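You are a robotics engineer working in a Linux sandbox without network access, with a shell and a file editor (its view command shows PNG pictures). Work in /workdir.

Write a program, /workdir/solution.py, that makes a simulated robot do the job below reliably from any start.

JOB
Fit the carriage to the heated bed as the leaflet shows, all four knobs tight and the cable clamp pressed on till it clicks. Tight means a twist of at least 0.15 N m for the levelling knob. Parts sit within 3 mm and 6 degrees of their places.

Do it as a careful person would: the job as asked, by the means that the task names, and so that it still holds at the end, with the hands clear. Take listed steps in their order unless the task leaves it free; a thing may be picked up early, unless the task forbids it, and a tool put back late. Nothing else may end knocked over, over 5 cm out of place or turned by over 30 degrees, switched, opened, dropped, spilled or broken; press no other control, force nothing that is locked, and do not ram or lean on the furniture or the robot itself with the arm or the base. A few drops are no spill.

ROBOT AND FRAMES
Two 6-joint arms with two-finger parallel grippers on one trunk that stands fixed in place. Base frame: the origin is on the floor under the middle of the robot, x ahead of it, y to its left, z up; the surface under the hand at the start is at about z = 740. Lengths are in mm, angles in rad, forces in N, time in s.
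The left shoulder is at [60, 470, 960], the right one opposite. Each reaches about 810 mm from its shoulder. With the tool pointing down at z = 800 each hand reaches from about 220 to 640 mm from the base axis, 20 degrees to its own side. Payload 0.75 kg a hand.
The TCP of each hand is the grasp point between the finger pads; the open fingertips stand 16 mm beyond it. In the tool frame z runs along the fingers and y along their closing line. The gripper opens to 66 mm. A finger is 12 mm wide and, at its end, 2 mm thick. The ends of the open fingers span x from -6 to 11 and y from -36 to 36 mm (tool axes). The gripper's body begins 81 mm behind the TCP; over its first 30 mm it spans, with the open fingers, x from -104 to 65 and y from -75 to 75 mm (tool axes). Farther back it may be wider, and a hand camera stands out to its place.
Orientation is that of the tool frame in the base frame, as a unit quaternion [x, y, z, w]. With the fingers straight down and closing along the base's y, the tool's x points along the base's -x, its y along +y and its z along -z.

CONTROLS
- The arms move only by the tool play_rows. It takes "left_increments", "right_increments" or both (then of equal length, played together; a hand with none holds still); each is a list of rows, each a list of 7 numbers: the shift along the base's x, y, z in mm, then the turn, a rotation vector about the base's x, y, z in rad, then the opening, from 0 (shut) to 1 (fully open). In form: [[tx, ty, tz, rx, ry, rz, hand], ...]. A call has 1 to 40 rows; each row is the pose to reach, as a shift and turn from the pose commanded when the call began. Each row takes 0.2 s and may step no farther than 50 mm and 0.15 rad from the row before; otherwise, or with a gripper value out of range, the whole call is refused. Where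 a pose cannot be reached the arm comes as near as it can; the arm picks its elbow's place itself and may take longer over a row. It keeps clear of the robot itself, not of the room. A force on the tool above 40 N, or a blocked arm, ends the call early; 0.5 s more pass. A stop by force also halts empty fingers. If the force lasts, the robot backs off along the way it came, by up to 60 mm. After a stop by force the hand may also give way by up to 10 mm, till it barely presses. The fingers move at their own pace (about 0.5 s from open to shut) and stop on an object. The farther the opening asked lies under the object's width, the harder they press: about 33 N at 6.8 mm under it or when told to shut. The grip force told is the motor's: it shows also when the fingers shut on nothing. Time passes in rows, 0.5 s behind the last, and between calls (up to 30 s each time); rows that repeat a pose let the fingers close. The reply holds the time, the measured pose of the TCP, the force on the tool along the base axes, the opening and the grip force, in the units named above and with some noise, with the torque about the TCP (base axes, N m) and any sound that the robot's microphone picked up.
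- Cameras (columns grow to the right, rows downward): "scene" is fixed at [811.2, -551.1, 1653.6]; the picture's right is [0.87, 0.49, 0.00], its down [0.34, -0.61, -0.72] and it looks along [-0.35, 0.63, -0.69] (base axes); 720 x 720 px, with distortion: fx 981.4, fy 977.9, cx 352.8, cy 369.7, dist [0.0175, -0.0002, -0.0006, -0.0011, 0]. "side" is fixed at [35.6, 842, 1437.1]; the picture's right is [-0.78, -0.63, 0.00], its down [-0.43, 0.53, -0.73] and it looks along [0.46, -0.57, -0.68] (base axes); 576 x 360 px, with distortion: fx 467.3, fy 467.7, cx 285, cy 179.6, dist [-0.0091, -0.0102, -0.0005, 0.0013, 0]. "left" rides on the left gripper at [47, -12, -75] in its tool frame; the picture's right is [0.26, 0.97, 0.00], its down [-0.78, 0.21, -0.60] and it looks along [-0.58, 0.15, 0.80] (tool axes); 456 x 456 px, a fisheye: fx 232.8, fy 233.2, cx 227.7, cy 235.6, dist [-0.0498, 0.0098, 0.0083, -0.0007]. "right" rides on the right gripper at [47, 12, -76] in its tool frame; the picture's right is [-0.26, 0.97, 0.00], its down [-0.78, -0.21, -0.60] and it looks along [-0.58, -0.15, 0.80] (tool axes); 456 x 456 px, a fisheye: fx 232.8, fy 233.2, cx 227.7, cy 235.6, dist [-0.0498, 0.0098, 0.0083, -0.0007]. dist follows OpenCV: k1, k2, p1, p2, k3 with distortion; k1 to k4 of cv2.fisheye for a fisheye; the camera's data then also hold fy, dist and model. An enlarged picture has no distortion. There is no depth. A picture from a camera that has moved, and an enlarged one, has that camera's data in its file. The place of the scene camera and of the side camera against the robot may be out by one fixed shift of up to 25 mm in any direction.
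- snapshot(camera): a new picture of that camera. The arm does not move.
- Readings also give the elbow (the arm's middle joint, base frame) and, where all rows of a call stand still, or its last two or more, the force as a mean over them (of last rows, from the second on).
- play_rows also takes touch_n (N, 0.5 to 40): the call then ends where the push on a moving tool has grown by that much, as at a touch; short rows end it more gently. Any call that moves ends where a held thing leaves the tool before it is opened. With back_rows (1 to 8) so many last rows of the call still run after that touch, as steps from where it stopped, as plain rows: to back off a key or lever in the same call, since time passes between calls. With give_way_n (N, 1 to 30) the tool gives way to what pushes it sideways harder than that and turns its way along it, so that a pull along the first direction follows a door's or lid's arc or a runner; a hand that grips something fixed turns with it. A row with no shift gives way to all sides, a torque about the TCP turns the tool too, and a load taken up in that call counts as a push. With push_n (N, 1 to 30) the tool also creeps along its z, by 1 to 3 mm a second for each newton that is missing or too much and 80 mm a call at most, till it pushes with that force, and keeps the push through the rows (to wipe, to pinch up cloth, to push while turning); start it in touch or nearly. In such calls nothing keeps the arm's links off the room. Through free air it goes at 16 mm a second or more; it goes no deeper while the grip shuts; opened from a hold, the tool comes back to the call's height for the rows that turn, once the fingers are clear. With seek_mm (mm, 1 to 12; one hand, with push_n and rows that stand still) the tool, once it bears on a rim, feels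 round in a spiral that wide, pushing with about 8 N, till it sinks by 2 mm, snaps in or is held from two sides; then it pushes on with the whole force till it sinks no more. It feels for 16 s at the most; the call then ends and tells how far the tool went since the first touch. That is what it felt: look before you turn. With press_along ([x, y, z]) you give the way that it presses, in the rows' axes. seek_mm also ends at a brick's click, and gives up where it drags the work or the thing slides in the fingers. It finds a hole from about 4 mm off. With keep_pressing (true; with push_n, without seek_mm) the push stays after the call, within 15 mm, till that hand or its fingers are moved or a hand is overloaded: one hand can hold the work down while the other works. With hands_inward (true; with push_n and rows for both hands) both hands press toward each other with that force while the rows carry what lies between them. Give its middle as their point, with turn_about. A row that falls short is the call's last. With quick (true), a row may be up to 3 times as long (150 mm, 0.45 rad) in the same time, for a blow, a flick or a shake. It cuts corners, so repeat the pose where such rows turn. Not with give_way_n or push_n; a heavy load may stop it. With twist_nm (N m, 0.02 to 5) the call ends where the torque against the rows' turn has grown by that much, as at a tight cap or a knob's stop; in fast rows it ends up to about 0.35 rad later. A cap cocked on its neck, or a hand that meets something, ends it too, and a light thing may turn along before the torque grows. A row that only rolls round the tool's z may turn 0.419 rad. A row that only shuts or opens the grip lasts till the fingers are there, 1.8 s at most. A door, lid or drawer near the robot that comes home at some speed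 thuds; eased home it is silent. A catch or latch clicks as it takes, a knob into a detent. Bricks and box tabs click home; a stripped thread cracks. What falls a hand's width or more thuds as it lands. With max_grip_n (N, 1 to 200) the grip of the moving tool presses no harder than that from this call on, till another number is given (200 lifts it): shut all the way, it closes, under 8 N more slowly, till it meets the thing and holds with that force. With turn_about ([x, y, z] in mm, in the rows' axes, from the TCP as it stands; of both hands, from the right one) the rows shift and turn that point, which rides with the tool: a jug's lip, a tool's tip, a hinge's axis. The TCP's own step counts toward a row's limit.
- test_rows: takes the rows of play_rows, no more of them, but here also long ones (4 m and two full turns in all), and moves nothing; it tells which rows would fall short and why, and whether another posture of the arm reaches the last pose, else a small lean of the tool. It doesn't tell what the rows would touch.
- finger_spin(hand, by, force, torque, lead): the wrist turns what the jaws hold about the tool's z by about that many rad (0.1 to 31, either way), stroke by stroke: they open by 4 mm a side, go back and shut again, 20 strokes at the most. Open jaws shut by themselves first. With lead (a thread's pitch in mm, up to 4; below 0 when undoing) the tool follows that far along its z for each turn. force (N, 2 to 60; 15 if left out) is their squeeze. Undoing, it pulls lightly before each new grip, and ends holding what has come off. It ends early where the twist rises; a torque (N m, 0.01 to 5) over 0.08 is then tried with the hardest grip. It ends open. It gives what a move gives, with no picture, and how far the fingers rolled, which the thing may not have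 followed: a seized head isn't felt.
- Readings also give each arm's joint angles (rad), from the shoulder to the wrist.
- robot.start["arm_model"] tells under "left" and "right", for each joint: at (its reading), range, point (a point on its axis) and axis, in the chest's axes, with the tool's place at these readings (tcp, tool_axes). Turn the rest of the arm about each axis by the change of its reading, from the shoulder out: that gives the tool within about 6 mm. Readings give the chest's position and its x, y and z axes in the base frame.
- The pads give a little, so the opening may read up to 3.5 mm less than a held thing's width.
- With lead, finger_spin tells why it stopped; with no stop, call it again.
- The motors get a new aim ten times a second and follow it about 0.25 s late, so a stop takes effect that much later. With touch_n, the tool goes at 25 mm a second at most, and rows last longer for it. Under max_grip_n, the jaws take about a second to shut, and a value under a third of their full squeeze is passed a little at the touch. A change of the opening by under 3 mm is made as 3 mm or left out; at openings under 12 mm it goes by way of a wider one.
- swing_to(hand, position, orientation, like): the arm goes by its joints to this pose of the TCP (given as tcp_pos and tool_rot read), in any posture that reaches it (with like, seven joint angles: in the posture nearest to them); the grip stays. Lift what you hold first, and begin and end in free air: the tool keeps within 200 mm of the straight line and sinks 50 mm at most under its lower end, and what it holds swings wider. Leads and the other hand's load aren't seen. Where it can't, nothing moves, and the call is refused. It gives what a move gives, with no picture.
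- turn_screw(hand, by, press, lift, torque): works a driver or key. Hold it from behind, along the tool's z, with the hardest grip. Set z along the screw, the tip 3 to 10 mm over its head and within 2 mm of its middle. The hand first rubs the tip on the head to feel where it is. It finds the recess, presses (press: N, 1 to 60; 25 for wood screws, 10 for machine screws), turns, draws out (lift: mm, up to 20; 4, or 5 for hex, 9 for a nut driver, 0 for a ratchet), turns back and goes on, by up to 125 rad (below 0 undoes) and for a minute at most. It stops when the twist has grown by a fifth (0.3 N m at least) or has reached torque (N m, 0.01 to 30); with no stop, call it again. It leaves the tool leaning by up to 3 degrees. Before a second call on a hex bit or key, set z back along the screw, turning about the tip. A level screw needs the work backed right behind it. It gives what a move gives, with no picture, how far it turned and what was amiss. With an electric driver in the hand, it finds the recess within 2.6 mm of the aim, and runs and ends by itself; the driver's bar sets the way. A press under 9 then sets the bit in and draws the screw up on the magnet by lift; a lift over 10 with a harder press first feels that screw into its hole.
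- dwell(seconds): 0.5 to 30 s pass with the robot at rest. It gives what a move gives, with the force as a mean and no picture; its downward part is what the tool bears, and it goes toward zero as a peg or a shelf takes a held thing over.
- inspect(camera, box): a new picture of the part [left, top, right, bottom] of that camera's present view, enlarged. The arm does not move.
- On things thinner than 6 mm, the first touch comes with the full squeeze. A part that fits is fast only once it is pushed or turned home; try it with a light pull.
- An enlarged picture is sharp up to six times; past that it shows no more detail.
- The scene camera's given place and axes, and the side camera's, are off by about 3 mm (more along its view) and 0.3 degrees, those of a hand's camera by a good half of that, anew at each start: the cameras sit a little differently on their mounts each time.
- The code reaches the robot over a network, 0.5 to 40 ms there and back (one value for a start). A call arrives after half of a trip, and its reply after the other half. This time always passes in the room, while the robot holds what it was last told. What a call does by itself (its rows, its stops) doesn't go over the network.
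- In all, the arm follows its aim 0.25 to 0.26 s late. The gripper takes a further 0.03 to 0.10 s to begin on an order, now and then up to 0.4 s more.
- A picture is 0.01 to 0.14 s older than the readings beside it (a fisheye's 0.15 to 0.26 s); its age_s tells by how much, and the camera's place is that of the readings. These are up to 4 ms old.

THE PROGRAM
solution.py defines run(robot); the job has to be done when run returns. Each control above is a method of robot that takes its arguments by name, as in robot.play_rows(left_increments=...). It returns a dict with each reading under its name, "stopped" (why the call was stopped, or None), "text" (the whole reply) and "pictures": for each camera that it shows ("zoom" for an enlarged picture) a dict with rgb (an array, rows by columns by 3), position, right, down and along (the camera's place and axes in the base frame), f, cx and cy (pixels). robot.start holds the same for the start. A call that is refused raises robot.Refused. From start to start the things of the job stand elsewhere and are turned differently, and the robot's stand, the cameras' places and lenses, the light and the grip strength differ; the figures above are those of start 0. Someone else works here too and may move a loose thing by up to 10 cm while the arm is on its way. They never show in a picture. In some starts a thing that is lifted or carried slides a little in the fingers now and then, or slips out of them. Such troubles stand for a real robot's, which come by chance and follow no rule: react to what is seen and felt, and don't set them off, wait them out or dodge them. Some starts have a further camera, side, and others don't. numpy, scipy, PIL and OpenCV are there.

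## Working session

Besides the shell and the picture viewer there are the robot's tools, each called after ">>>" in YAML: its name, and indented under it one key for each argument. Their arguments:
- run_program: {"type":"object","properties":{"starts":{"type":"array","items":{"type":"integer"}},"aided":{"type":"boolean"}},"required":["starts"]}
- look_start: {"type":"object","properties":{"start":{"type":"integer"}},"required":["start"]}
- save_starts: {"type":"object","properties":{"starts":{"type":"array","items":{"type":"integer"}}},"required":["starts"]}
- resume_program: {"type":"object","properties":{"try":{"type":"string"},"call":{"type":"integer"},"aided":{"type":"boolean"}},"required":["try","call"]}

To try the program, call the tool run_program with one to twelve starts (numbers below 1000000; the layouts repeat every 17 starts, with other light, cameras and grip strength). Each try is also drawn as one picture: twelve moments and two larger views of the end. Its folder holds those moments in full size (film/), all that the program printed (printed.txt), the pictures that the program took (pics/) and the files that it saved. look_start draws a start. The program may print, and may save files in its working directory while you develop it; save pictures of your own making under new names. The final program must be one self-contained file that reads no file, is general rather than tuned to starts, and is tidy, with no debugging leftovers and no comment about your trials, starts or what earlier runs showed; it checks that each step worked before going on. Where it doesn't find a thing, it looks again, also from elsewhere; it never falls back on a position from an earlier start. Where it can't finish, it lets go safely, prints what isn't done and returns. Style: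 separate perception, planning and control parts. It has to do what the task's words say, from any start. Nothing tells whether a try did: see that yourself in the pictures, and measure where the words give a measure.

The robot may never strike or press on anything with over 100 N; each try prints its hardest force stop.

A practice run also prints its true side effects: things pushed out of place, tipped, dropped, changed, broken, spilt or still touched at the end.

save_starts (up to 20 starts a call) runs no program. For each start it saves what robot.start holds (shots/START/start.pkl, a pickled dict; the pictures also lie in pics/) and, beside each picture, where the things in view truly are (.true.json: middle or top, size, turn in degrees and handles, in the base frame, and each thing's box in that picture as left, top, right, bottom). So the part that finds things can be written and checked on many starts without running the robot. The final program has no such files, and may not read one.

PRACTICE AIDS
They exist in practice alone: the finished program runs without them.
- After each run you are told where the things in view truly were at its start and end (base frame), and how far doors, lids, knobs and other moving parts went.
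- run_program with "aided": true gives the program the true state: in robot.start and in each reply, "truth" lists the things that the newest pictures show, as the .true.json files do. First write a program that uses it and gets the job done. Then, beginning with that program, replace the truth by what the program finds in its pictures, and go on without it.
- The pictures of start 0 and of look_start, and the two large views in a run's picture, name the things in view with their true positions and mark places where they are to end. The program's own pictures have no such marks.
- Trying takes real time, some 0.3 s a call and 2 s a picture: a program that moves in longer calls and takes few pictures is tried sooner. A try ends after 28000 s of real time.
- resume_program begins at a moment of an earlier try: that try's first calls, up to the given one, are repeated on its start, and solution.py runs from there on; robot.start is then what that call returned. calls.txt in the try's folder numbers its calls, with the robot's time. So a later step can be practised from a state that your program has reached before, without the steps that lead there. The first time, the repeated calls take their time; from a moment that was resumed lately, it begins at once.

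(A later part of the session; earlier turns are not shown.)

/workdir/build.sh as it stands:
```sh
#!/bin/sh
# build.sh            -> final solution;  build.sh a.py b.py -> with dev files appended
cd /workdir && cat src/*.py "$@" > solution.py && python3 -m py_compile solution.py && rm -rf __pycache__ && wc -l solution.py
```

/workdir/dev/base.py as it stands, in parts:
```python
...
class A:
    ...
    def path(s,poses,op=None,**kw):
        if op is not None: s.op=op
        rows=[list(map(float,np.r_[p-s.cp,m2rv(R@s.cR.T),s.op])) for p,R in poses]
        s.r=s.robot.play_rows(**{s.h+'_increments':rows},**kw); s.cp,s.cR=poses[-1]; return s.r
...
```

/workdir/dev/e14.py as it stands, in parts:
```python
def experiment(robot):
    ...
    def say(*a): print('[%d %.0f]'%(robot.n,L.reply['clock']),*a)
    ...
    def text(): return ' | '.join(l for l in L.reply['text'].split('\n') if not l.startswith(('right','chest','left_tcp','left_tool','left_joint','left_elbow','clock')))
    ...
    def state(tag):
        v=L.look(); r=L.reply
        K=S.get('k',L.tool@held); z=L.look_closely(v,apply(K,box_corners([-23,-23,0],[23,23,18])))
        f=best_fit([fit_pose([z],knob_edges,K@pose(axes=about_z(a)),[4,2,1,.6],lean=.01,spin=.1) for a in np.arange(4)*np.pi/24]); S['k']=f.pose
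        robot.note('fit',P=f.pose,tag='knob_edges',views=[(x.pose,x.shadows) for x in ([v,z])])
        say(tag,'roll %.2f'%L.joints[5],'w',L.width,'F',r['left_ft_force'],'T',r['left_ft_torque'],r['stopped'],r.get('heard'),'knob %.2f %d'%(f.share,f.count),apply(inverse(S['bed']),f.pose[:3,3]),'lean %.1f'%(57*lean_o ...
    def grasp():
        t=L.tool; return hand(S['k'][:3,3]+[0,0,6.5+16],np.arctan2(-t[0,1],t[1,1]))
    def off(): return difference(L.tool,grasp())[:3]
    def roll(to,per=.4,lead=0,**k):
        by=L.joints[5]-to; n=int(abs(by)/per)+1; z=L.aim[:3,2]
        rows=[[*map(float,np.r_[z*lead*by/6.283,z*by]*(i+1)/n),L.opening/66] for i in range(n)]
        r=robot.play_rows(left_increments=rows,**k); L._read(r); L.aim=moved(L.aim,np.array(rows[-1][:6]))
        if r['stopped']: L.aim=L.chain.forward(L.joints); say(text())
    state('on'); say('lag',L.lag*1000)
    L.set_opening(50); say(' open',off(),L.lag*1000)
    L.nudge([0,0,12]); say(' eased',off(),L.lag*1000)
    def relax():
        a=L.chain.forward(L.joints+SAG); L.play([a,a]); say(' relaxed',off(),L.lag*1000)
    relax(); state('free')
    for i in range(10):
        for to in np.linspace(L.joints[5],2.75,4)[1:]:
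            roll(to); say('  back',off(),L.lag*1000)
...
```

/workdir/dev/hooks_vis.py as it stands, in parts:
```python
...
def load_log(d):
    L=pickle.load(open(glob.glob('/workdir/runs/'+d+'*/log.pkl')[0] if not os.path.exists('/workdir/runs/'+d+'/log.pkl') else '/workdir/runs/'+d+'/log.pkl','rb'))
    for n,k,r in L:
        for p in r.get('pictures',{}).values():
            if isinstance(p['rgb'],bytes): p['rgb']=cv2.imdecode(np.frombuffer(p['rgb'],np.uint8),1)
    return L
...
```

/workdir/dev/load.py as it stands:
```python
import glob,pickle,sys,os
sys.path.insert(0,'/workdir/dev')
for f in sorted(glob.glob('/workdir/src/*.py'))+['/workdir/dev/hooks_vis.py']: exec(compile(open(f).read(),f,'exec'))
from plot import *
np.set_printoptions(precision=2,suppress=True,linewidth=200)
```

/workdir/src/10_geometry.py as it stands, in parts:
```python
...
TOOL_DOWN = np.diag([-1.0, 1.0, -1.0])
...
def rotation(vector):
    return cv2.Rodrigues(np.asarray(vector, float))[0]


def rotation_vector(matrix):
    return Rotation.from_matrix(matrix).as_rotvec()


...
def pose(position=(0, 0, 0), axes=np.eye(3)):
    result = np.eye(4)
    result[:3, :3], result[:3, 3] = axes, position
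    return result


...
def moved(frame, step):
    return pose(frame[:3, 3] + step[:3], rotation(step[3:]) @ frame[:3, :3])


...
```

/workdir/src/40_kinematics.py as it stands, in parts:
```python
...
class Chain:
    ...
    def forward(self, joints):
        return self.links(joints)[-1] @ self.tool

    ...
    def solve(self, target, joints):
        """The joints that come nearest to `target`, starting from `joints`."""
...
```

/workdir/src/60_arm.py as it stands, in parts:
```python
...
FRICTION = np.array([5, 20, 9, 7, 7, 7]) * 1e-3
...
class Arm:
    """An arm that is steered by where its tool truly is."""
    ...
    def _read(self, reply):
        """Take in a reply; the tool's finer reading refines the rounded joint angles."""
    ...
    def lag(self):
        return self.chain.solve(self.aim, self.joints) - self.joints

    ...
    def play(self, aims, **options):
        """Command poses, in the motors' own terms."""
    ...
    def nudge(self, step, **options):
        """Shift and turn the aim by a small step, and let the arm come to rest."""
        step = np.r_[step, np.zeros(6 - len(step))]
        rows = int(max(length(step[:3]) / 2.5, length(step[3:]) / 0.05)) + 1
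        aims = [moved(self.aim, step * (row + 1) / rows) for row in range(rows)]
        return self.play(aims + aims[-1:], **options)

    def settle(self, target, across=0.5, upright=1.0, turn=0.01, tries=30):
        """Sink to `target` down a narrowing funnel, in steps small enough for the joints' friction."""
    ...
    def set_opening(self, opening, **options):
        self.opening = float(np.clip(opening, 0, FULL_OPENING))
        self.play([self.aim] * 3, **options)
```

```bash
cd /workdir && sed -n '/--- live/,$p' runs/019_start50/trace.txt | cut -c1-260 | head -120
```

```text
--- live ---
    d 4.6 lat [-0.53  1.57] [-0.42 -0.36  0.26] lag 9.6 [-10.6, 8.9, 16.6] 
[801 861] on roll -0.41 w 35.4 F [-10.6, 8.9, 16.6] T [0.19, 0.48, 0.01] None None knob 0.89 142 [74.5  73.57 31.4 ] lean 0.1 ([522.0, 211.0, 777.0], -132.0, 0) ([472.0, 290.0, 758.0], -97.0, 0)
[801 861] lag [  6.09  26.92  -5.08  -4.23 -25.5   10.74]
[802 870]  open [-0.07  1.12 -3.95] [  6.44  27.92  -8.34  -1.56 -24.87   9.54]
[803 872]  eased [-2.76 -0.22 -7.28] [ 2.6   0.33 -9.98 -3.81 -6.35  7.39]
[804 873]  relaxed [-3.31 -0.58 -6.81] [  0.59  -8.24 -10.81  -4.9   -4.86   3.69]
[806 873] free roll -0.41 w 50.2 F [-8.9, 5.3, -2.0] T [-0.01, -0.34, -0.02] None None knob 0.87 172 [74.77 73.68 31.55] lean 0.3 ([522.0, 211.0, 777.0], -132.0, 0) ([472.0, 290.0, 758.0], -97.0, 0)
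[807 874]   back [-2.24  0.97 -6.34] [ 0.56 -7.69 -9.73  4.23 -5.09 10.78]
[808 875]   back [-0.95 -0.41 -2.54] [ -3.6   -9.66   7.77  12.95 -22.62   3.13]
[809 876]   back [ 0.41 -1.67  2.95] [ -3.87  -9.44  27.13  11.14 -44.28   6.49]
[818 886]   settled True 9 [ 0.02  0.55 -0.08] [ -3.43 -43.42  22.93  12.12 -46.67  -9.86]
[819 887]  relaxed [2.   0.08 8.45] [ -2.02  -8.34  18.38   8.68 -39.48  -7.1 ]
[820 888]   shut [ 2.06 -0.07  8.67] 0.0
[821 890]   turn [ 3.15 -4.07  7.79] [ -7.94  -4.63   8.86   9.38 -12.54 -21.1 ] 0.0 [0.11, 0.09, -0.06]
[822 892]   turn [-2.3  -7.78  7.93] [ -8.66   1.89  -3.37 -20.37 -13.47  -6.76] 0.0 [-0.17, -0.06, 0.07]
[823 893]   turn [ 2.58 -0.5  10.92] [  1.35  -5.59  21.95  -2.34 -43.17  -9.95] 0.0 [-0.18, -0.2, 0.05]
[826 895] turned roll -2.75 w 49.6 F [0.3, 0.1, 0.2] T [-0.08, 0.08, 0.0] None None knob 0.90 190 [75.43 74.15 31.52] lean 0.4 ([522.0, 211.0, 777.0], 153.0, 0) ([472.0, 290.0, 758.0], -97.0, 0)
[827 896]   back [ 1.96 -1.24  6.75] [  2.52  -3.91   3.58 -13.31 -13.45  15.93]
[828 898]   back [ 0.93 -0.33  3.73] [-5.2  -4.13 -6.87 11.01 -3.5  -0.21]
[829 900]   back [ 1.78 -0.71 10.33] [ -5.41  -5.92  20.33  11.85 -40.15   4.82]
[838 908]   settled True 9 [0.34 0.04 0.83] [ -5.28  -6.26  22.66  10.93 -44.08  -7.69]
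[839 909]  relaxed [ 1.85 -0.92  9.36] [ -1.99  -9.26  20.08   5.04 -41.98  -5.24]
[840 911]   shut [ 1.56 -0.8   9.46] 0.0
[841 912]   turn [ 2.96 -4.49  7.73] [ -8.14  -4.62   5.25   9.16  -9.16 -20.68] 0.0 [0.11, 0.27, 0.03]
[842 914]   turn [-3.05 -9.15  7.84] [ -9.78   0.95  -5.27 -23.79 -12.12  -4.43] 0.0 [-0.19, -0.19, 0.1]
[843 915]   turn [ 2.77 -1.64 11.12] [  0.27 -10.39  28.63  -2.48 -48.49  -5.57] 0.0 [-0.14, -0.24, 0.03]
[846 918] turned roll -2.76 w 49.9 F [0.0, 0.4, -0.1] T [-0.03, 0.11, 0.01] None None knob 0.89 189 [75.37 74.16 31.35] lean 0.3 ([522.0, 211.0, 776.0], 86.0, 0) ([472.0, 290.0, 758.0], -97.0, 0)
[847 919]   back [ 1.63 -1.95  4.65] [  2.45  -9.53   3.17 -12.97 -13.91  14.85]
[848 921]   back [ 0.97 -0.29  2.51] [-1.87 -9.56 -4.51  5.85 -8.64  3.86]
[849 922]   back [ 1.4  -0.82  8.8 ] [ -3.58 -10.44  19.69   9.25 -42.75   3.2 ]
[858 931]   settled True 9 [0.05 0.33 0.62] [ -5.55 -22.76  22.21  11.76 -47.14  -8.32]
[859 932]  relaxed [ 2.32 -0.35 10.06] [ -0.54  -9.37  23.57   4.14 -44.6   -3.16]
[860 933]   shut [ 2.48 -0.13 10.27] 0.0
[861 935]   turn [ 2.95 -3.08  7.83] [ -5.5   -2.34   1.99   7.37  -7.31 -15.27] 0.0 [0.0, 0.0, 0.05]
[862 936]   turn [ 1.49 -2.66  7.93] [  0.86  -2.26   2.17 -12.98 -15.1   -2.1 ] 0.0 [-0.03, -0.29, -0.03]
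[863 938]   turn [ 3.43 -0.21 11.94] [  2.28  -8.57  28.75  -0.53 -48.58 -10.43] 0.0 [-0.2, -0.22, 0.05]
[866 940] turned roll -2.74 w 49.8 F [-0.1, -0.4, -0.1] T [-0.04, 0.13, 0.02] None None knob 0.91 192 [75.45 74.36 31.05] lean 0.3 ([522.0, 211.0, 776.0], 45.0, 0) ([472.0, 290.0, 758.0], -97.0, 0)
[867 942]   back [ 2.06 -2.23  7.32] [  2.05  -7.33   8.8  -12.95 -18.88  20.2 ]
[868 943]   back [0.29 1.26 2.5 ] [-0.45 -7.04 -9.12  6.32 -7.03  9.11]
[869 945]   back [ 1.07 -0.71  9.43] [ -3.31  -8.74  19.03   7.25 -41.65   5.55]
[879 954]   settled True 10 [0.64 0.   0.56] [ -4.95 -14.82  38.53   9.6  -52.17  -5.98]
[880 955]  relaxed [ 1.75 -0.71  8.09] [ -1.84  -9.2   16.41   4.77 -38.68  -3.24]
[881 956]   shut [ 2.84 -0.62  9.76] 0.0
[882 958]   turn [ 3.14 -4.49  7.83] [ -6.98  -1.91   1.34   5.55  -5.78 -18.91] 0.0 [0.16, 0.2, -0.04]
[883 960]   turn [ 0.44 -5.08  7.98] [ -2.64   0.89  -3.61 -16.97 -10.77  -0.69] 0.0 [-0.08, 0.08, 0.03]
[884 961]   turn [ 3.16 -1.01 11.49] [  1.44  -7.67  25.61  -2.56 -47.16  -2.08] 0.0 [-0.1, -0.23, -0.02]
[887 963] turned roll -2.75 w 49.9 F [-0.2, 0.7, -0.5] T [-0.05, 0.13, -0.02] None None knob 0.92 195 [75.24 74.3  30.99] lean 0.3 ([522.0, 211.0, 776.0], -9.0, 0) ([472.0, 290.0, 758.0], -97.0, 0)
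[888 965]   back [ 2.75 -2.72  6.78] [  2.22  -7.67   8.57 -13.09 -19.18  20.22]
[889 966]   back [ 1.68 -0.48  2.89] [-1.26 -7.35 -6.04  5.05 -6.52  6.54]
[890 968]   back [ 2.46 -1.6  10.07] [ -4.45  -8.91  22.67  10.94 -44.08   4.73]
[895 973]   settled True 5 [ 0.   -0.11  0.54] [ -5.58 -18.61  38.85  10.46 -55.98  -8.26]
[896 974]  relaxed [ 0.5  -0.99  6.83] [ -2.7   -8.87  11.27   4.9  -33.28  -5.42]
[897 975]   shut [ 1.1  -0.95  9.01] 0.0
[898 977]   turn [ 3.23 -4.73  7.9 ] [ -6.48  -2.61   3.02   5.44  -4.35 -21.28] 0.0 [-0.13, 0.17, 0.11]
[899 978]   turn [-1.28 -7.66  7.83] [ -5.87  -2.15   1.84 -21.96 -15.64  -3.4 ] 0.0 [0.07, 0.19, 0.04]
[900 980]   turn [ 2.29 -1.36 11.47] [  1.9   -4.4   19.29  -5.57 -40.4   -4.78] 0.0 [-0.08, 0.07, 0.04]
[903 982] turned roll -2.75 w 49.8 F [1.0, -0.8, -0.2] T [-0.06, 0.15, 0.02] None None knob 0.89 189 [76.32 73.33 31.09] lean 0.3 ([521.0, 210.0, 776.0], -47.0, 0) ([471.0, 289.0, 758.0], -97.0, 0)
[904 983]   back [ 3.05 -1.41  7.71] [  1.39  -3.55   4.59  -9.74 -17.35  20.18]
[905 985]   back [2.56 0.02 3.7 ] [ -2.62  -3.46 -10.06   7.52  -0.04  -0.32]
[906 986]   back [ 3.42 -0.42 11.75] [ -3.54  -5.53  22.77  10.16 -44.81   5.  ]
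[919 999]   settled True 13 [-0.17 -0.39 -1.91] [ -2.11 -27.97  22.62   6.87 -38.87  -5.31]
[920 1000]  relaxed [ 1.28 -0.57  5.62] [ -0.84  -8.14  14.51   5.35 -36.77  -4.28]
[921 1001]   shut [ 2.9  -1.27  8.05] 0.0
[922 1004]   turn [ 2.85 -5.3   7.75] [ -7.98  -0.32   6.92   7.94 -12.8  -21.2 ] 0.0 [-0.13, -0.07, 0.08]
[923 1007]   turn [ 0.82 -3.45  8.5 ] [  1.66   4.73  -0.25 -16.88 -19.     1.97] 0.0 [-0.23, -0.18, 0.08]
[924 1009]   turn [ 2.26 -1.    9.58] [  2.62  -5.44  23.47  -4.17 -47.56  -4.22] 0.0 [-0.11, -0.01, 0.06]
[927 1011] turned roll -2.75 w 49.6 F [0.5, -0.5, -0.1] T [-0.08, 0.07, 0.01] None None knob 0.91 193 [76.26 73.45 30.98] lean 0.3 ([521.0, 210.0, 776.0], -136.0, 0) ([471.0, 289.0, 758.0], -97.0, 0)
[928 1013]   back [ 2.78 -3.02  6.74] [  2.78  -4.44  10.91 -12.44 -21.17  11.16]
[929 1015]   back [ 1.46 -1.09  1.42] [-1.47 -4.71 -7.73  5.79 -1.87  1.45]
[930 1016]   back [ 1.28 -2.2   7.55] [ -5.09  -5.69  16.3   10.59 -37.17   4.84]
[943 1028]   settled True 13 [0.49 0.45 0.41] [ -2.11  -8.85  19.32  10.02 -40.16  -0.93]
[944 1029]  relaxed [2.05 0.5  8.33] [ -0.98  -9.22  17.91   7.06 -40.97  -6.8 ]
[945 1031]   shut [2.67 0.06 9.7 ] 0.0
[946 1033]   turn [ 4.02 -3.52  7.99] [ -6.39  -5.93  10.35   9.01 -13.49 -13.8 ] 0.0 [-0.01, 0.11, 0.09]
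[947 1036]   turn [ 1.25 -2.15  8.11] [  1.68  -0.91   0.95 -15.28 -18.28   1.86] 0.0 [-0.05, 0.09, 0.05]
[948 1039]   turn [ 3.55 -1.09 10.69] [  1.43 -11.47  30.78  -3.53 -48.73  -8.29] 0.0 [0.03, 0.27, 0.06]
[951 1041] turned roll -2.75 w 49.9 F [10.5, -3.9, 0.4] T [0.02, 0.28, 0.02] None None knob 0.89 188 [76.27 73.48 30.68] lean 0.3 ([521.0, 210.0, 776.0], -175.0, 0) ([471.0, 289.0, 758.0], -97.0, 0)
[952 1042]   back [ 2.97 -1.95  5.95] [  3.77 -10.03   9.87 -16.06 -17.78  22.36]
[953 1044]   back [1.19 0.18 1.82] [-2.06 -9.77 -5.46  6.6  -6.67  5.12]
[954 1045]   back [ 1.18 -0.33  7.74] [ -3.8  -11.32  18.76   9.09 -42.37   8.84]
[957 1048]   settled True 3 [-0.08 -0.28 -0.5 ] [ -6.24 -22.63  30.14  12.28 -43.39  -9.72]
[958 1049]  relaxed [ 1.87 -1.39  8.22] [ -1.78  -9.22  20.82   4.96 -41.15  -4.84]
[959 1051]   shut [ 2.   -2.21  9.19] 0.0
[960 1053]   turn [ 1.74 -4.9   8.  ] [ -8.35   3.54  -4.82   7.33  -3.23 -17.24] 0.0 [0.15, 0.22, 0.0]
[961 1056]   turn [ 1.2  -3.38  8.47] [  1.78   3.01  -2.11 -16.62 -13.2    3.96] 0.0 [0.05, 0.26, 0.08]
[962 1058]   turn [ 2.52 -1.65 10.76] [  1.39  -5.12  21.96  -3.8  -42.66  -9.14] 0.0 [-0.03, 0.09, 0.06]
[965 1060] turned roll -2.74 w 49.6 F [0.9, -0.2, -0.4] T [-0.04, 0.1, 0.02] None None knob 0.91 193 [76.1  73.31 30.67] lean 0.3 ([521.0, 210.0, 776.0], 134.0, 0) ([472.0, 289.0, 758.0], -97.0, 0)
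[966 1062]   back [ 1.9  -2.77  5.71] [  3.09  -6.04   5.56 -15.23 -17.53  22.72]
[967 1063]   back [ 0.51 -0.31  0.5 ] [ -1.03  -5.99 -13.32   4.9    0.38   7.87]
[968 1065]   back [ 1.84 -1.77  8.52] [ -4.33  -7.81  19.05  10.97 -39.89   6.39]
[978 1074]   settled True 10 [-0.08  0.62 -0.74] [ -1.84 -16.91  18.98  10.86 -38.08  -6.9 ]
[979 1075]  relaxed [ 1.91 -0.14  7.01] [ -1.15  -8.83  16.6    4.87 -35.61  -5.87]
[980 1077]   shut [ 3.06 -0.75  9.35] 0.0
[981 1079]   turn [ 2.95 -4.08  7.73] [ -7.82  -3.22   8.32   8.46 -13.08 -14.45] 0.0 [0.11, 0.11, -0.01]
[982 1082]   turn [ 0.69 -2.45  8.1 ] [  0.78   1.19   0.97 -14.84 -18.97   3.9 ] 0.0 [-0.17, -0.2, 0.07]
[983 1084]   turn [ 2.34 -0.68 10.14] [  1.07  -8.24  26.66  -2.97 -48.55  -2.58] 0.0 [-0.22, -0.22, 0.04]
[986 1086] turned roll -2.75 w 49.6 F [0.8, -0.1, 0.1] T [-0.1, 0.16, 0.04] None None knob 0.92 194 [75.92 73.97 30.42] lean 0.3 ([521.0, 211.0, 776.0], 78.0, 0) ([472.0, 289.0, 758.0], -97.0, 0)
[987 1088]   back [ 2.1  -2.92  6.68] [  0.46  -7.28  11.52 -10.32 -18.65  17.84]
[988 1090]   back [ 0.69 -0.22  2.56] [-3.7  -7.06 -3.76 11.06 -7.38 -5.73]
[989 1091]   back [ 0.82 -1.48  9.44] [ -5.38  -9.1   24.91  10.22 -47.2    7.5 ]
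[992 1094]   settled True 3 [-0.55 -0.15  0.25] [ -7.07 -17.91  31.29  11.96 -46.87 -13.82]
[993 1095]  relaxed [0.94 0.15 8.06] [ -1.43  -9.09  17.21   9.35 -41.02  -5.07]
[994 1096]   shut [ 1.82 -0.48  9.64] 0.0
[995 1099]   turn [ 1.65 -4.54  7.87] [ -7.18  -3.79   6.35   5.91 -13.82 -19.52] 0.0 [0.15, 0.21, 0.0]
[996 1101]   turn [ 1.31 -2.82  9.25] [  1.58   0.17   3.58 -12.54 -18.25   5.55] 0.0 [-0.11, -0.19, 0.02]
[997 1104]   turn [ 2.69 -1.29 11.65] [  1.77 -12.16  36.12  -2.25 -56.66  -0.49] 0.0 [-0.21, -0.21, 0.08]
[1000 1106] turned roll -2.75 w 49.8 F [0.1, -0.2, -0.8] T [-0.04, 0.15, 0.05] None None knob 0.89 189 [75.64 73.98 30.49] lean 0.3 ([521.0, 211.0, 775.0], 32.0, 0) ([472.0, 289.0, 758.0], -97.0, 0)
[1002 1106] stop roll -2.75 w 49.8 F [0.1, -0.2, -0.8] T [-0.04, 0.15, 0.05] None None knob 0.89 189 [75.61 73.94 30.36] lean 0.4 ([521.0, 211.0, 775.0], 32.0, 0) ([472.0, 289.0, 758.0], -97.0, 0)
[1004 1108] [ -0.09 -12.74  36.58  -0.23 -51.23  -3.39]
[1006 1108] more roll -2.79 w 49.8 F [-2.4, 1.7, 4.0] T [0.04, 0.27, 0.05] None None knob 0.89 188 [75.68 73.91 30.31] lean 0.3 ([521.0, 211.0, 775.0], 32.0, 0) ([472.0, 289.0, 758.0], -97.0, 0)
[1008 1110] [  0.41 -12.88  36.11  -0.15 -51.46  -4.47]
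[1010 1110] more roll -2.84 w 49.8 F [-4.0, 2.1, 2.2] T [0.02, -0.16, -0.04] None None knob 0.90 191 [75.79 73.95 30.28] lean 0.3 ([521.0, 211.0, 775.0], 32.0, 0) ([472.0, 289.0, 758.0], -97.0, 0)
[1012 1112] [ -0.26 -12.88  27.03  -0.54 -44.51  -4.49]
[1014 1112] more roll -2.89 w 49.8 F [2.1, -0.6, 1.8] T [0.06, 0.24, 0.09] None None knob 0.91 193 [75.7  73.96 30.25] lean 0.3 ([521.0, 211.0, 775.0], 32.0, 0) ([472.0, 289.0, 758.0], -97.0, 0)
[1016 1114] [ -0.46 -14.11  28.85  -0.49 -45.12  -8.87]
[1018 1114] more roll -2.93 w 49.8 F [-8.0, 4.7, 1.3] T [-0.11, -0.13, 0.08] None None knob 0.92 196 [76.03 73.82 30.43] lean 0.3 ([521.0, 211.0, 775.0], 32.0, 0) ([472.0, 289.0, 758.0], -97.0, 0)
[1020 1116] [ -0.72 -14.64  30.28   1.75 -47.39  -6.98]
[1022 1116] more roll -2.99 w 49.8 F [-11.9, 7.8, 1.1] T [-0.11, -0.19, 0.05] None None knob 0.92 196 [75.92 73.91 30.33] lean 0.3 ([521.0, 211.0, 775.0], 32.0, 0) ([472.0, 289.0, 758.0], -97.0, 0)
[1024 1118] [ -1.6  -14.62  30.98   2.   -48.07  -7.86]
```

```bash
cd /workdir/dev && cat > t28.py <<'E'
from load import *
L=[x for x in load_log('019_start50') if x[0]!='note']
for i in (807,808,809,819,821,822,823):
    n,k,r=L[i]; print(i,n,r['left_joint angles'],r['left_tcp_pos'],r['left_tool_rot']); print('   ',[l for l in r['text'].split('\n') if not l.startswith(('left','right','chest','clock'))], np.array(k['left_increments'][-1])*[1,1,1,1000,1000,1000,1])
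class R: start=L[0][2]
A=Arm(R,'left'); aim=A.aim
for i,(n,k,r) in enumerate(L[1:120],1):
    if n=='play_rows' and 'left_increments' in k:
        aim=moved(aim,np.array(k['left_increments'][-1][:6])); A._read(r); A.aim=aim
        if len(k['left_increments'])>6: print(i,A.joints,A.lag*1000)
E
python3 t28.py
```

```text
807 play_rows [0.503, 0.864, 0.0, 1.134, 0.002, 1.216, 0.635] [520.4, 216.5, 786.1] [-0.066, 0.997, 0.019, -0.031]
    [] [   0.     -0.      0.     47.98  -20.25 1052.8     0.76]
808 play_rows [0.506, 0.866, 0.0, 1.117, -0.007, 1.232, 1.703] [521.6, 215.1, 789.9] [-0.563, 0.826, 0.035, -0.013]
    [] [   0.     -0.      0.     48.3   -20.39 1059.89    0.76]
809 play_rows [0.508, 0.866, 0.0, 1.098, -0.005, 1.253, 2.747] [523.0, 213.9, 795.4] [0.899, -0.436, -0.037, -0.005]
    [] [   0.     -0.      0.     47.63  -20.11 1045.26    0.76]
819 play_rows [0.497, 0.846, 0.0, 1.114, 0.012, 1.241, 2.733] [524.7, 215.4, 800.7] [0.9, -0.435, -0.03, 0.005]
    [] [-2.94  1.92 -9.06 31.42 35.78  0.55  0.76]
821 play_rows [0.503, 0.843, 0.0, 1.122, 0.012, 1.215, 0.93] [525.8, 211.4, 799.9] [-0.215, 0.976, 0.009, -0.018]
    [] [   -0.      -0.      -0.     -65.65    -4.37 -1815.24     0.  ]
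822 play_rows [0.503, 0.838, 0.0, 1.134, 0.04, 1.216, -0.93] [520.3, 207.6, 800.3] [0.651, 0.758, -0.024, -0.018]
    [] [   -0.      -0.      -0.     -66.76    -4.45 -1845.71     0.  ]
823 play_rows [0.494, 0.845, 0.0, 1.11, 0.023, 1.244, -2.747] [525.2, 214.8, 803.3] [0.999, -0.045, -0.03, -0.003]
    [] [   -0.      -0.      -0.     -65.77    -4.38 -1818.58     0.  ]
2 [ 0.46  0.2   1.6  -0.    1.33  0.46] [-0.93 16.86 -1.13  1.64 -5.64 -4.2 ]
4 [0.34 0.43 1.53 0.01 1.21 1.25] [-12.88  14.64 -13.15  19.84  -8.16 -11.5 ]
6 [0.25 0.44 1.63 0.02 1.12 2.16] [-10.58   1.93  13.02  20.36 -30.4  -15.55]
8 [-0.    0.14  2.03  0.03  1.01  1.49] [-12.2  -19.58   5.71  24.82 -14.09 -24.36]
10 [0.34 0.66 1.29 0.04 1.24 0.34] [ -0.46  17.23 -27.91   2.88  13.27  -6.43]
12 [ 0.49  0.2   2.01 -0.42  0.57  0.84] [ -1.96 -19.29  -5.87   9.07  -0.93 -12.29]
14 [ 0.5   0.63  1.34  0.04  1.22 -0.51] [  2.59  14.11 -23.79 -11.81   9.8    8.99]
16 [ 0.59  0.42  1.73  0.03  1.06 -1.6 ] [ 11.07 -33.41  13.63 -22.42 -30.29  12.33]
18 [ 0.87  0.41  1.39  0.03  1.38 -1.42] [  9.82   0.89  -1.99 -20.25 -11.84  12.12]
20 [ 0.72  0.78  0.85  0.02  1.57 -1.06] [  5.77   3.39  -7.62 -18.54  -6.99   9.04]
22 [0.7  0.47 1.35 0.01 1.38 2.09] [-10.84 -43.76  19.97  19.94 -26.48  -4.84]
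23 [0.68 0.4  1.45 0.01 1.36 2.9 ] [ -4.49 -45.64  25.17   8.36 -38.98  -4.88]
25 [0.76 0.43 1.42 0.02 1.34 0.76] [ -2.6   10.26 -12.64  10.19   0.86  -9.54]
27 [ 0.79  1.02  0.76 -0.05  1.35  0.87] [  0.65  22.84 -49.57   1.2   23.66   0.89]
63 [ 0.79  1.06  0.69 -0.06  1.39  0.88] [ -5.74 -32.03 -33.11  14.52  13.74  -9.21]
64 [0.36 0.69 1.37 0.01 1.04 0.23] [ -3.18 -22.92 -22.51   4.35  15.09  -5.63]
65 [0.36 0.73 1.38 0.   0.99 0.24] [  0.14  17.13 -22.12   1.83  10.13  -3.73]
```

```bash
cd /workdir/dev && cat > t29.py <<'E'
from load import *
from scipy.optimize import least_squares
for run in ('015_start50','015_start33','017_start20','017_start21'):
    L=[x for x in pickle.load(open('/workdir/runs/%s/log.pkl'%run,'rb')) if x[0]!='note']
    class R: start=L[0][2]
    A=Arm(R,'left'); aim=A.aim; a0=aim; data=[]
    print(run,'start',R.start['left_tcp_pos'],rotation_vector(aim[:3,:3]@TOOL_DOWN.T)*1000,'swings',sum(x[0]=='swing_to' for x in L))
    for i,(n,k,r) in enumerate(L[1:],1):
        if n=='swing_to' or 'push_n' in k or r.get('stopped'): break
        if n=='play_rows' and 'left_increments' in k:
            aim=moved(aim,np.array(k['left_increments'][-1][:6])); A._read(r); A.aim=aim
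            if len(k['left_increments'])>6: data.append((aim,A.joints))
    def res(x):
        out=[]
        for a,q in data:
            real=pose(a[:3,3],a[:3,:3]@rotation([x[0],x[1],0]))
            out.append(A.chain.solve(real,q)-q)
        out=np.array(out); return ((out-out.mean(0))/FRICTION).ravel(),out
    s=least_squares(lambda x:res(x)[0],[0,0.],diff_step=None,x_scale=.01,method='lm',) if 0 else None
    r0=res([0,0])[0]; J=np.c_[(res([.01,0])[0]-r0)/.01,(res([0,.01])[0]-r0)/.01]; x=-np.linalg.lstsq(J,r0,rcond=None)[0]
    o=res(x)[1]; print('  n',len(data),'dR',x*1000,'real start',rotation_vector(a0[:3,:3]@rotation([*x,0])@TOOL_DOWN.T)*1000,'mean',o.mean(0)*1000,'sd',o.std(0)*1000,'sd0',res([0,0])[1].std(0)*1000)
E
python3 t29.py; grep -l swing_to *.py
```

```text
015_start50 start [432.7, 381.8, 1047.9] [ 1.15 10.99 -0.65] swings 0
  n 17 dR [  3.98 -18.15] real start [-2.83 -7.16 -0.64] mean [ -0.56 -11.87   3.31  -0.97 -18.58   0.36] sd [ 2.49 19.77  7.43  5.6   5.    5.48] sd0 [ 6.87 22.74 19.59 14.27 17.91  9.79]
015_start33 start [434.0, 360.5, 996.7] [ 1.65 10.11 -1.68] swings 0
  n 16 dR [  6.69 -18.17] real start [-5.05 -8.06 -1.66] mean [ -0.62 -17.14  12.14   0.12 -23.97   0.88] sd [ 2.3  21.    8.    5.01  4.43  7.04] sd0 [ 7.4  23.84 20.16 14.73 18.67 11.23]
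017_start20 start [345.9, 235.7, 1064.1] [7.21 8.35 0.02] swings 0
  n 105 dR [ 10.34 -14.93] real start [-3.14 -6.58  0.01] mean [  3.4  -17.14   3.63  -0.42 -19.08   2.31] sd [ 3.29 21.5   7.18  2.6   4.82  5.29] sd0 [ 7.34 21.02 11.54 15.83 11.99 14.3 ]
017_start21 start [383.3, 280.0, 1024.7] [ 5.55  8.51 -1.66] swings 0
  n 108 dR [ 10.97 -16.96] real start [-5.44 -8.44 -1.66] mean [ -0.26 -13.57   1.6    0.19 -17.24  -0.55] sd [ 2.99 20.6   7.91  2.73  6.17  5.22] sd0 [ 7.61 20.94 12.46 17.24 11.33 15.9 ]
e11.py
t29.py
```

```bash
cd /workdir/dev && cat e11.py; cat > t30.py <<'E'
from load import *
for run in sorted(os.listdir('/workdir/runs')):
    f='/workdir/runs/%s/log.pkl'%run
    if not os.path.exists(f) or run<'016' or run>'017_start20': continue
    L=[x for x in pickle.load(open(f,'rb')) if x[0]!='note']
    class R: start=L[0][2]
    A=Arm(R,'left'); c=0
    for i,(n,k,r) in enumerate(L[1:],1):
        if n=='swing_to':
            A._read(r); A.aim=pose(k['position'],Rotation.from_quat(k['orientation']).as_matrix()); c+=1
            if c<25: print(run,i,A.joints,A.lag*1000,[l for l in r['text'].split('\n') if not l.startswith(('left','right','chest','clock'))])
E
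python3 t30.py | cut -c1-220
```

```text
def experiment(robot):
    L=Arm(robot,'left'); out={}
    def swing(q):
        A=L.chain.forward(q); like=np.insert(q,2,0.0)
        r=robot.swing_to(hand='left',position=[float(x) for x in A[:3,3]],orientation=[float(x) for x in Rotation.from_matrix(A[:3,:3]).as_quat()],like=[float(x) for x in like])
        L._read(r); L.aim=A
    for P in ([540,215,830],[410,375,830]):
        T=hand(P,0.3); u=np.r_[np.array(P[:2])-[60,470],0]; u=u/length(u); t=np.cross(UP,u)
        for name,dq in (('waist',[1,0,0,0,0,0]),('pitch',[0,0,0,0,2.5,0]),('sh+pitch',[0,1,0,0,-1,0])):
            dq=np.array(dq)*6e-4
            for mode in ('rows','swing'):
                L.move(shifted(T,[0,0,30])); L.move(T,60); q=L.chain.solve(L.aim,L.joints)+dq*12; L.play([L.chain.forward(q)]*4); p0=L.tool; E=[]; c0=L.reply['clock']
                for i in range(20):
                    q=q+dq*(1 if i<14 else -3)
                    if mode=='rows': L.play([L.chain.forward(q)]*2)
                    else: swing(q)
                    E.append(np.r_[difference(L.tool,p0),L.joints])
                E=np.array(E); out[(P[0],name,mode)]=np.c_[E[:,:3]@np.array([t,u,-UP]).T,E[:,3:]]; print(P,name,mode,L.reply['clock']-c0)
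    print(L.reply['text'])
    pickle.dump(out,open('out.pkl','wb'))
016_start33 27 [0.49 0.82 1.08 0.   1.25 0.78] [ -0.47  -6.71 -10.07   5.73  -0.14  -2.66] []
016_start33 28 [0.49 0.82 1.08 0.   1.25 0.78] [ 0.07 -6.81 -9.84  5.7   0.06 -2.67] []
016_start33 29 [0.49 0.82 1.08 0.   1.25 0.78] [ 0.61 -7.41 -8.62  5.68 -0.38 -2.69] []
016_start33 30 [0.49 0.82 1.08 0.   1.25 0.78] [ 1.15 -7.51 -8.39  5.66 -0.18 -2.7 ] []
016_start33 31 [0.49 0.82 1.08 0.   1.25 0.78] [ 0.53 -7.56 -8.66  5.4  -0.33 -2.53] []
016_start33 32 [0.49 0.82 1.08 0.   1.25 0.78] [ 0.99 -7.59 -8.58  5.35 -0.26 -2.55] []
016_start33 33 [0.49 0.82 1.08 0.   1.25 0.78] [ 1.16 -7.88 -8.01  5.73 -0.51 -2.66] []
016_start33 34 [0.49 0.82 1.08 0.   1.25 0.78] [ 0.49 -8.23 -7.3   5.28 -0.67 -2.83] []
016_start33 35 [0.49 0.82 1.08 0.   1.25 0.78] [ 0.96 -8.27 -7.22  5.23 -0.6  -2.85] []
016_start33 36 [0.49 0.82 1.08 0.   1.25 0.78] [ 1.13 -8.46 -7.15  5.61 -0.45 -2.96] []
016_start33 37 [0.5  0.83 1.08 0.   1.25 0.78] [ 0.34 -8.84 -6.22  5.08 -1.4  -3.21] []
016_start33 38 [0.5  0.83 1.08 0.   1.25 0.78] [ 0.81 -9.38 -5.15  5.03 -1.97 -3.23] []
016_start33 39 [0.5  0.83 1.08 0.   1.25 0.78] [ 1.26 -9.38 -5.15  5.25 -1.97 -3.28] []
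016_start33 40 [0.5  0.83 1.08 0.   1.25 0.78] [ 0.45 -9.4  -5.1   4.92 -1.92 -5.14] []
016_start33 41 [0.5  0.83 1.08 0.   1.25 0.78] [-1.48 -9.44 -5.02  4.87 -1.85 -5.16] []
016_start33 42 [0.5  0.83 1.08 0.   1.25 0.78] [-3.28 -9.81 -4.77  4.87 -1.9  -5.16] []
016_start33 43 [0.5  0.83 1.08 0.   1.25 0.78] [-3.53 -9.91 -4.53  5.25 -1.68 -3.27] []
016_start33 44 [0.5  0.83 1.08 0.   1.25 0.78] [ -4.98 -10.45  -3.47   5.12  -2.26  -3.19] []
016_start33 45 [0.49 0.83 1.08 0.   1.25 0.78] [ -4.4  -11.22  -3.58   5.26  -1.93  -1.13] []
016_start33 46 [0.49 0.83 1.08 0.   1.25 0.78] [ -3.58 -10.92  -3.53   4.21  -5.03  -0.54] []
016_start33 73 [0.48 0.82 1.09 0.   1.26 0.78] [ -1.55  -3.61 -13.48   0.29   4.21   1.86] []
016_start33 74 [0.48 0.82 1.08 0.   1.27 0.78] [ -1.62  -6.7  -10.09   0.64   1.5    2.21] []
016_start33 75 [0.48 0.82 1.08 0.   1.27 0.78] [-1.47 -7.27 -8.95  0.49  2.5   1.86] []
016_start33 76 [0.48 0.82 1.08 0.   1.27 0.78] [-1.47 -6.93 -9.94  0.49  4.72  1.86] []
```

```bash
cd /workdir/dev && cat > t31.py <<'E'
import json,glob,numpy as np
for s in range(17):
    T=json.load(open(glob.glob('/workdir/shots/%d/pics/*scene.true.json'%s)[0]))['things']; o=[]
    for t in T:
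        c=np.array(t['centre'][:2]); l=np.linalg.norm(c-[60,470]); r=np.linalg.norm(c-[60,-470])
        n={'silicone spacer':'s','levelling knob':'k','cable clamp':'C'}.get(t['name'])
        if n and l>575: o.append('%s(%d,%d)%d/%d'%(n,*c,l,r)+('y%d'%t['yaw'] if n=='C' else ''))
        if t['name']=='leaflet': lf=(t['centre'][:2],t['yaw'])
        if t['name']=='heated bed': b=(t['centre'][:2],t['yaw'])
    print(s,'bed',*b,'lf',*lf,' '.join(o))
E
python3 t31.py; python3 - <<'E'
import pickle
s=pickle.load(open('/workdir/shots/0/start.pkl','rb')); print(s['arm_model']['left'])
E
```

```text
0 bed [503.0, 302.0] -94.0 lf [739.0, 163.0] -93.0 s(434,-3)602/598 s(449,-89)681/544 C(488,-34)661/610y-107 k(580,148)611/807 k(564,17)677/700
1 bed [516.0, 291.0] -94.0 lf [803.0, 314.0] -77.0 s(427,-25)616/576 s(351,-54)599/507 C(546,-42)705/647y-104 k(589,141)622/808
2 bed [410.0, 269.0] -92.0 lf [803.0, 314.0] -77.0 s(459,-66)668/567 C(554,-46)714/651y-123 k(422,15)581/605 k(518,79)602/714
3 bed [470.0, 287.0] -89.0 lf [736.0, 351.0] -98.0 s(371,-87)637/493 C(459,-89)686/551y-71 k(446,32)583/633 k(533,123)586/758 k(576,36)674/722
4 bed [456.0, 311.0] -88.0 lf [744.0, 220.0] -83.0 s(379,-49)609/528 C(463,-22)635/602y-76 k(526,42)632/692
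5 bed [443.0, 281.0] -92.0 lf [744.0, 220.0] -83.0 s(402,-9)588/574 C(444,-44)641/573y-107 k(595,231)585/881
6 bed [474.0, 298.0] -82.0 lf [741.0, 235.0] -96.0 s(446,34)582/634 C(475,-76)685/572y-78 k(584,101)640/774 k(512,26)633/671
7 bed [422.0, 272.0] -86.0 lf [732.0, 183.0] -80.0 s(445,-37)636/579 s(307,-59)583/479 C(542,-39)701/646y-60 k(551,103)613/754 k(494,28)619/660
8 bed [480.0, 286.0] -109.0 lf [732.0, 183.0] -80.0 C(523,-73)713/609y-63 k(450,43)578/644 k(585,121)630/790 k(525,24)644/678
9 bed [421.0, 270.0] -96.0 lf [759.0, 292.0] -77.0 s(421,-15)604/580 C(514,29)632/674y-110 k(562,115)614/770
10 bed [413.0, 277.0] -88.0 lf [759.0, 292.0] -77.0 s(395,2)575/578 C(515,-19)667/640y-106 k(452,36)584/640 k(590,237)578/883 k(604,72)674/767
11 bed [416.0, 296.0] -101.0 lf [759.0, 292.0] -77.0 s(497,68)593/693 s(418,7)585/596 s(291,-67)584/464 C(593,-49)743/679y-125 k(628,143)655/835 k(552,118)604/766
12 bed [426.0, 304.0] -87.0 lf [714.0, 203.0] -81.0 s(374,-74)628/505 C(409,-21)602/568y-83 k(477,67)579/679
13 bed [492.0, 277.0] -87.0 lf [806.0, 275.0] -79.0 s(424,-56)639/551 C(501,51)608/682y-60 k(523,119)581/749 k(586,89)649/767
14 bed [488.0, 266.0] -91.0 lf [749.0, 371.0] -77.0 C(530,-53)703/628y-113 k(419,15)579/603 k(533,9)660/673
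15 bed [413.0, 300.0] -79.0 lf [749.0, 371.0] -77.0 s(434,-12)610/591 C(534,-30)688/646y-112 k(573,188)585/834 k(507,53)611/687
16 bed [472.0, 296.0] -98.0 lf [749.0, 371.0] -77.0 s(440,-43)638/571 C(478,55)589/671y-87 k(541,113)599/755 k(604,112)651/796
{'at': [0.52465, -0.08133, 0.0, 1.8593, 0.00105, 1.37392, 0.52238], 'range': [[-3.05433, 3.05433], [-1.81514, 1.22173], [0.0, 0.0], [0.03491, 3.10669], [-3.05433, 3.05433], [-1.8326, 2.19911], [-3.05433, 3.05433]], 'point': [[60.0, 470.0, -48.0], [60.0, 470.0, 0.0], [60.0, 470.0, 0.0], [90.3, 452.5, 303.8], [259.7, 354.4, 262.7], [344.4, 305.4, 242.1], [343.4, 305.9, 137.4]], 'axis': [[0.0, 0.0, -1.0], [0.5009, 0.8655, 0.0], [0.0, 0.0, 0.0], [0.5009, 0.8655, 0.0], [-0.847, 0.4902, 0.2058], [0.5008, 0.8656, -0.001], [0.0096, -0.0044, 0.9999]], 'slides': [False, False, False, False, False, False, False], 'tcp': [342.5, 306.3, 42.4], 'tool_axes': [[-1.0, 0.0014, 0.0088], [0.0014, 1.0, 0.0044], [-0.0088, 0.0044, -1.0]]}
```

```bash
cd /workdir && python3 - <<'E'
s=open('dev/e14.py').read()
head=s[:s.index("    state('on'); say('lag'")]
tail='''    def sync(A):
        r=robot.swing_to(hand='left',position=[float(x) for x in A[:3,3]],orientation=[float(x) for x in Rotation.from_matrix(A[:3,:3]).as_quat()],like=[float(x) for x in np.insert(L.joints,2,0.0)])
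        L._read(r); L.aim=A; say(' synced',off(),L.lag*1000,text())
    state('on')
    L.set_opening(50); L.nudge([0,0,12]); say(' eased',off(),L.lag*1000)
    sync(L.chain.forward(L.joints+[0,-.008,-.008,0,0,0])); state('free')
    for i in range(10):
        roll(2.75); L.play([L.aim]); say('  back',off(),L.lag*1000)
        n=robot.n; ok=L.settle(grasp(),.7,1.,.02); say('  settled',ok,robot.n-n,off(),L.lag*1000)
        L.set_opening(0); say('  shut',off(),L.width)
        for to in np.linspace(2.75,-2.75,3)[1:]:
            roll(to,.4 if i<5 else .2,twist_nm=.15); stopped=L.reply['stopped']; say('  turn',off(),L.lag*1000,L.width,L.reply['left_ft_torque'])
            if stopped: break
        if stopped: break
        L.set_opening(50); state('turned')
    state('stop')
    for i in range(8):
        roll(L.joints[5]-L.lag[5]*0-.04); L.play([L.aim]*3); say(L.lag*1000); state('more')
    L.set_opening(50); L.nudge([0,0,30]); state('end')
REPLAY=('015_start50',799)
'''
open('dev/e14.py','w').write(head+tail)
E
./build.sh dev/hooks_rec.py dev/x_common.py dev/e14.py
```

```text
1005 solution.py
```

>>> resume_program:
  try: "015_start50"
  call: 799
  aided: true

```text
start 50: the program ran to its end; ended at 1084 s after 188 calls; force stops 0; side effects: none; picture: runs/020_start50/film.png
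truly, at the start (base frame, mm): heated bed middle [472.0, 296.0, 758.0], turned -98.0 degrees; bed carriage middle [481.0, 538.0, 752.0], turned -83.0 degrees; silicone spacer middle [314.0, 170.0, 749.0], turned -112.0 degrees; silicone spacer middle [354.0, 66.0, 749.0], turned -120.0 degrees; silicone spacer middle [440.0, -43.0, 749.0], turned -109.0 degrees; silicone spacer middle [300.0, -11.0, 749.0], turned -120.0 degrees; cable clamp middle [478.0, 55.0, 747.0], turned -87.0 degrees; levelling knob middle [421.0, 110.0, 747.0], turned -86.0 degrees; levelling knob middle [410.0, 23.0, 747.0], turned -109.0 degrees; levelling knob middle [541.0, 113.0, 747.0], turned -98.0 degrees; levelling knob middle [604.0, 112.0, 747.0], turned -102.0 degrees; terminal block middle [370.0, -280.0, 750.0], turned -90.0 degrees; plug-in relay middle [370.0, -335.0, 751.0], turned -90.0 degrees; leaflet middle [796.0, 363.0, 873.0], turned -82.0 degrees; plug-in relay middle [370.0, -390.0, 751.0], turned -90.0 degrees
truly, at the end (base frame, mm): heated bed middle [469.0, 284.0, 758.0], turned -98.0 degrees; bed carriage middle [455.0, 286.0, 772.0], turned -98.0 degrees; silicone spacer middle [527.0, 197.0, 750.0], turned -137.0 degrees; silicone spacer middle [395.0, 368.0, 752.0], turned 59.0 degrees; silicone spacer middle [364.0, 220.0, 750.0], turned 119.0 degrees; silicone spacer middle [538.0, 347.0, 752.0], turned -76.0 degrees; cable clamp middle [544.0, 274.0, 750.0], turned -98.0 degrees; levelling knob middle [517.0, 204.0, 770.0], turned -39.0 degrees; levelling knob middle [410.0, 23.0, 747.0], turned -109.0 degrees; levelling knob middle [541.0, 113.0, 747.0], turned -98.0 degrees; levelling knob middle [604.0, 112.0, 747.0], turned -102.0 degrees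; plug-in relay middle [370.0, -390.0, 751.0], turned -90.0 degrees; plug-in relay middle [370.0, -335.0, 751.0], turned -90.0 degrees; leaflet middle [796.0, 363.0, 873.0], turned -82.0 degrees; main board middle [490.0, -370.0, 752.0], turned -90.0 degrees; controller casing middle [490.0, -530.0, 769.0], turned -90.0 degrees
calls 987 real 213 s files True
```

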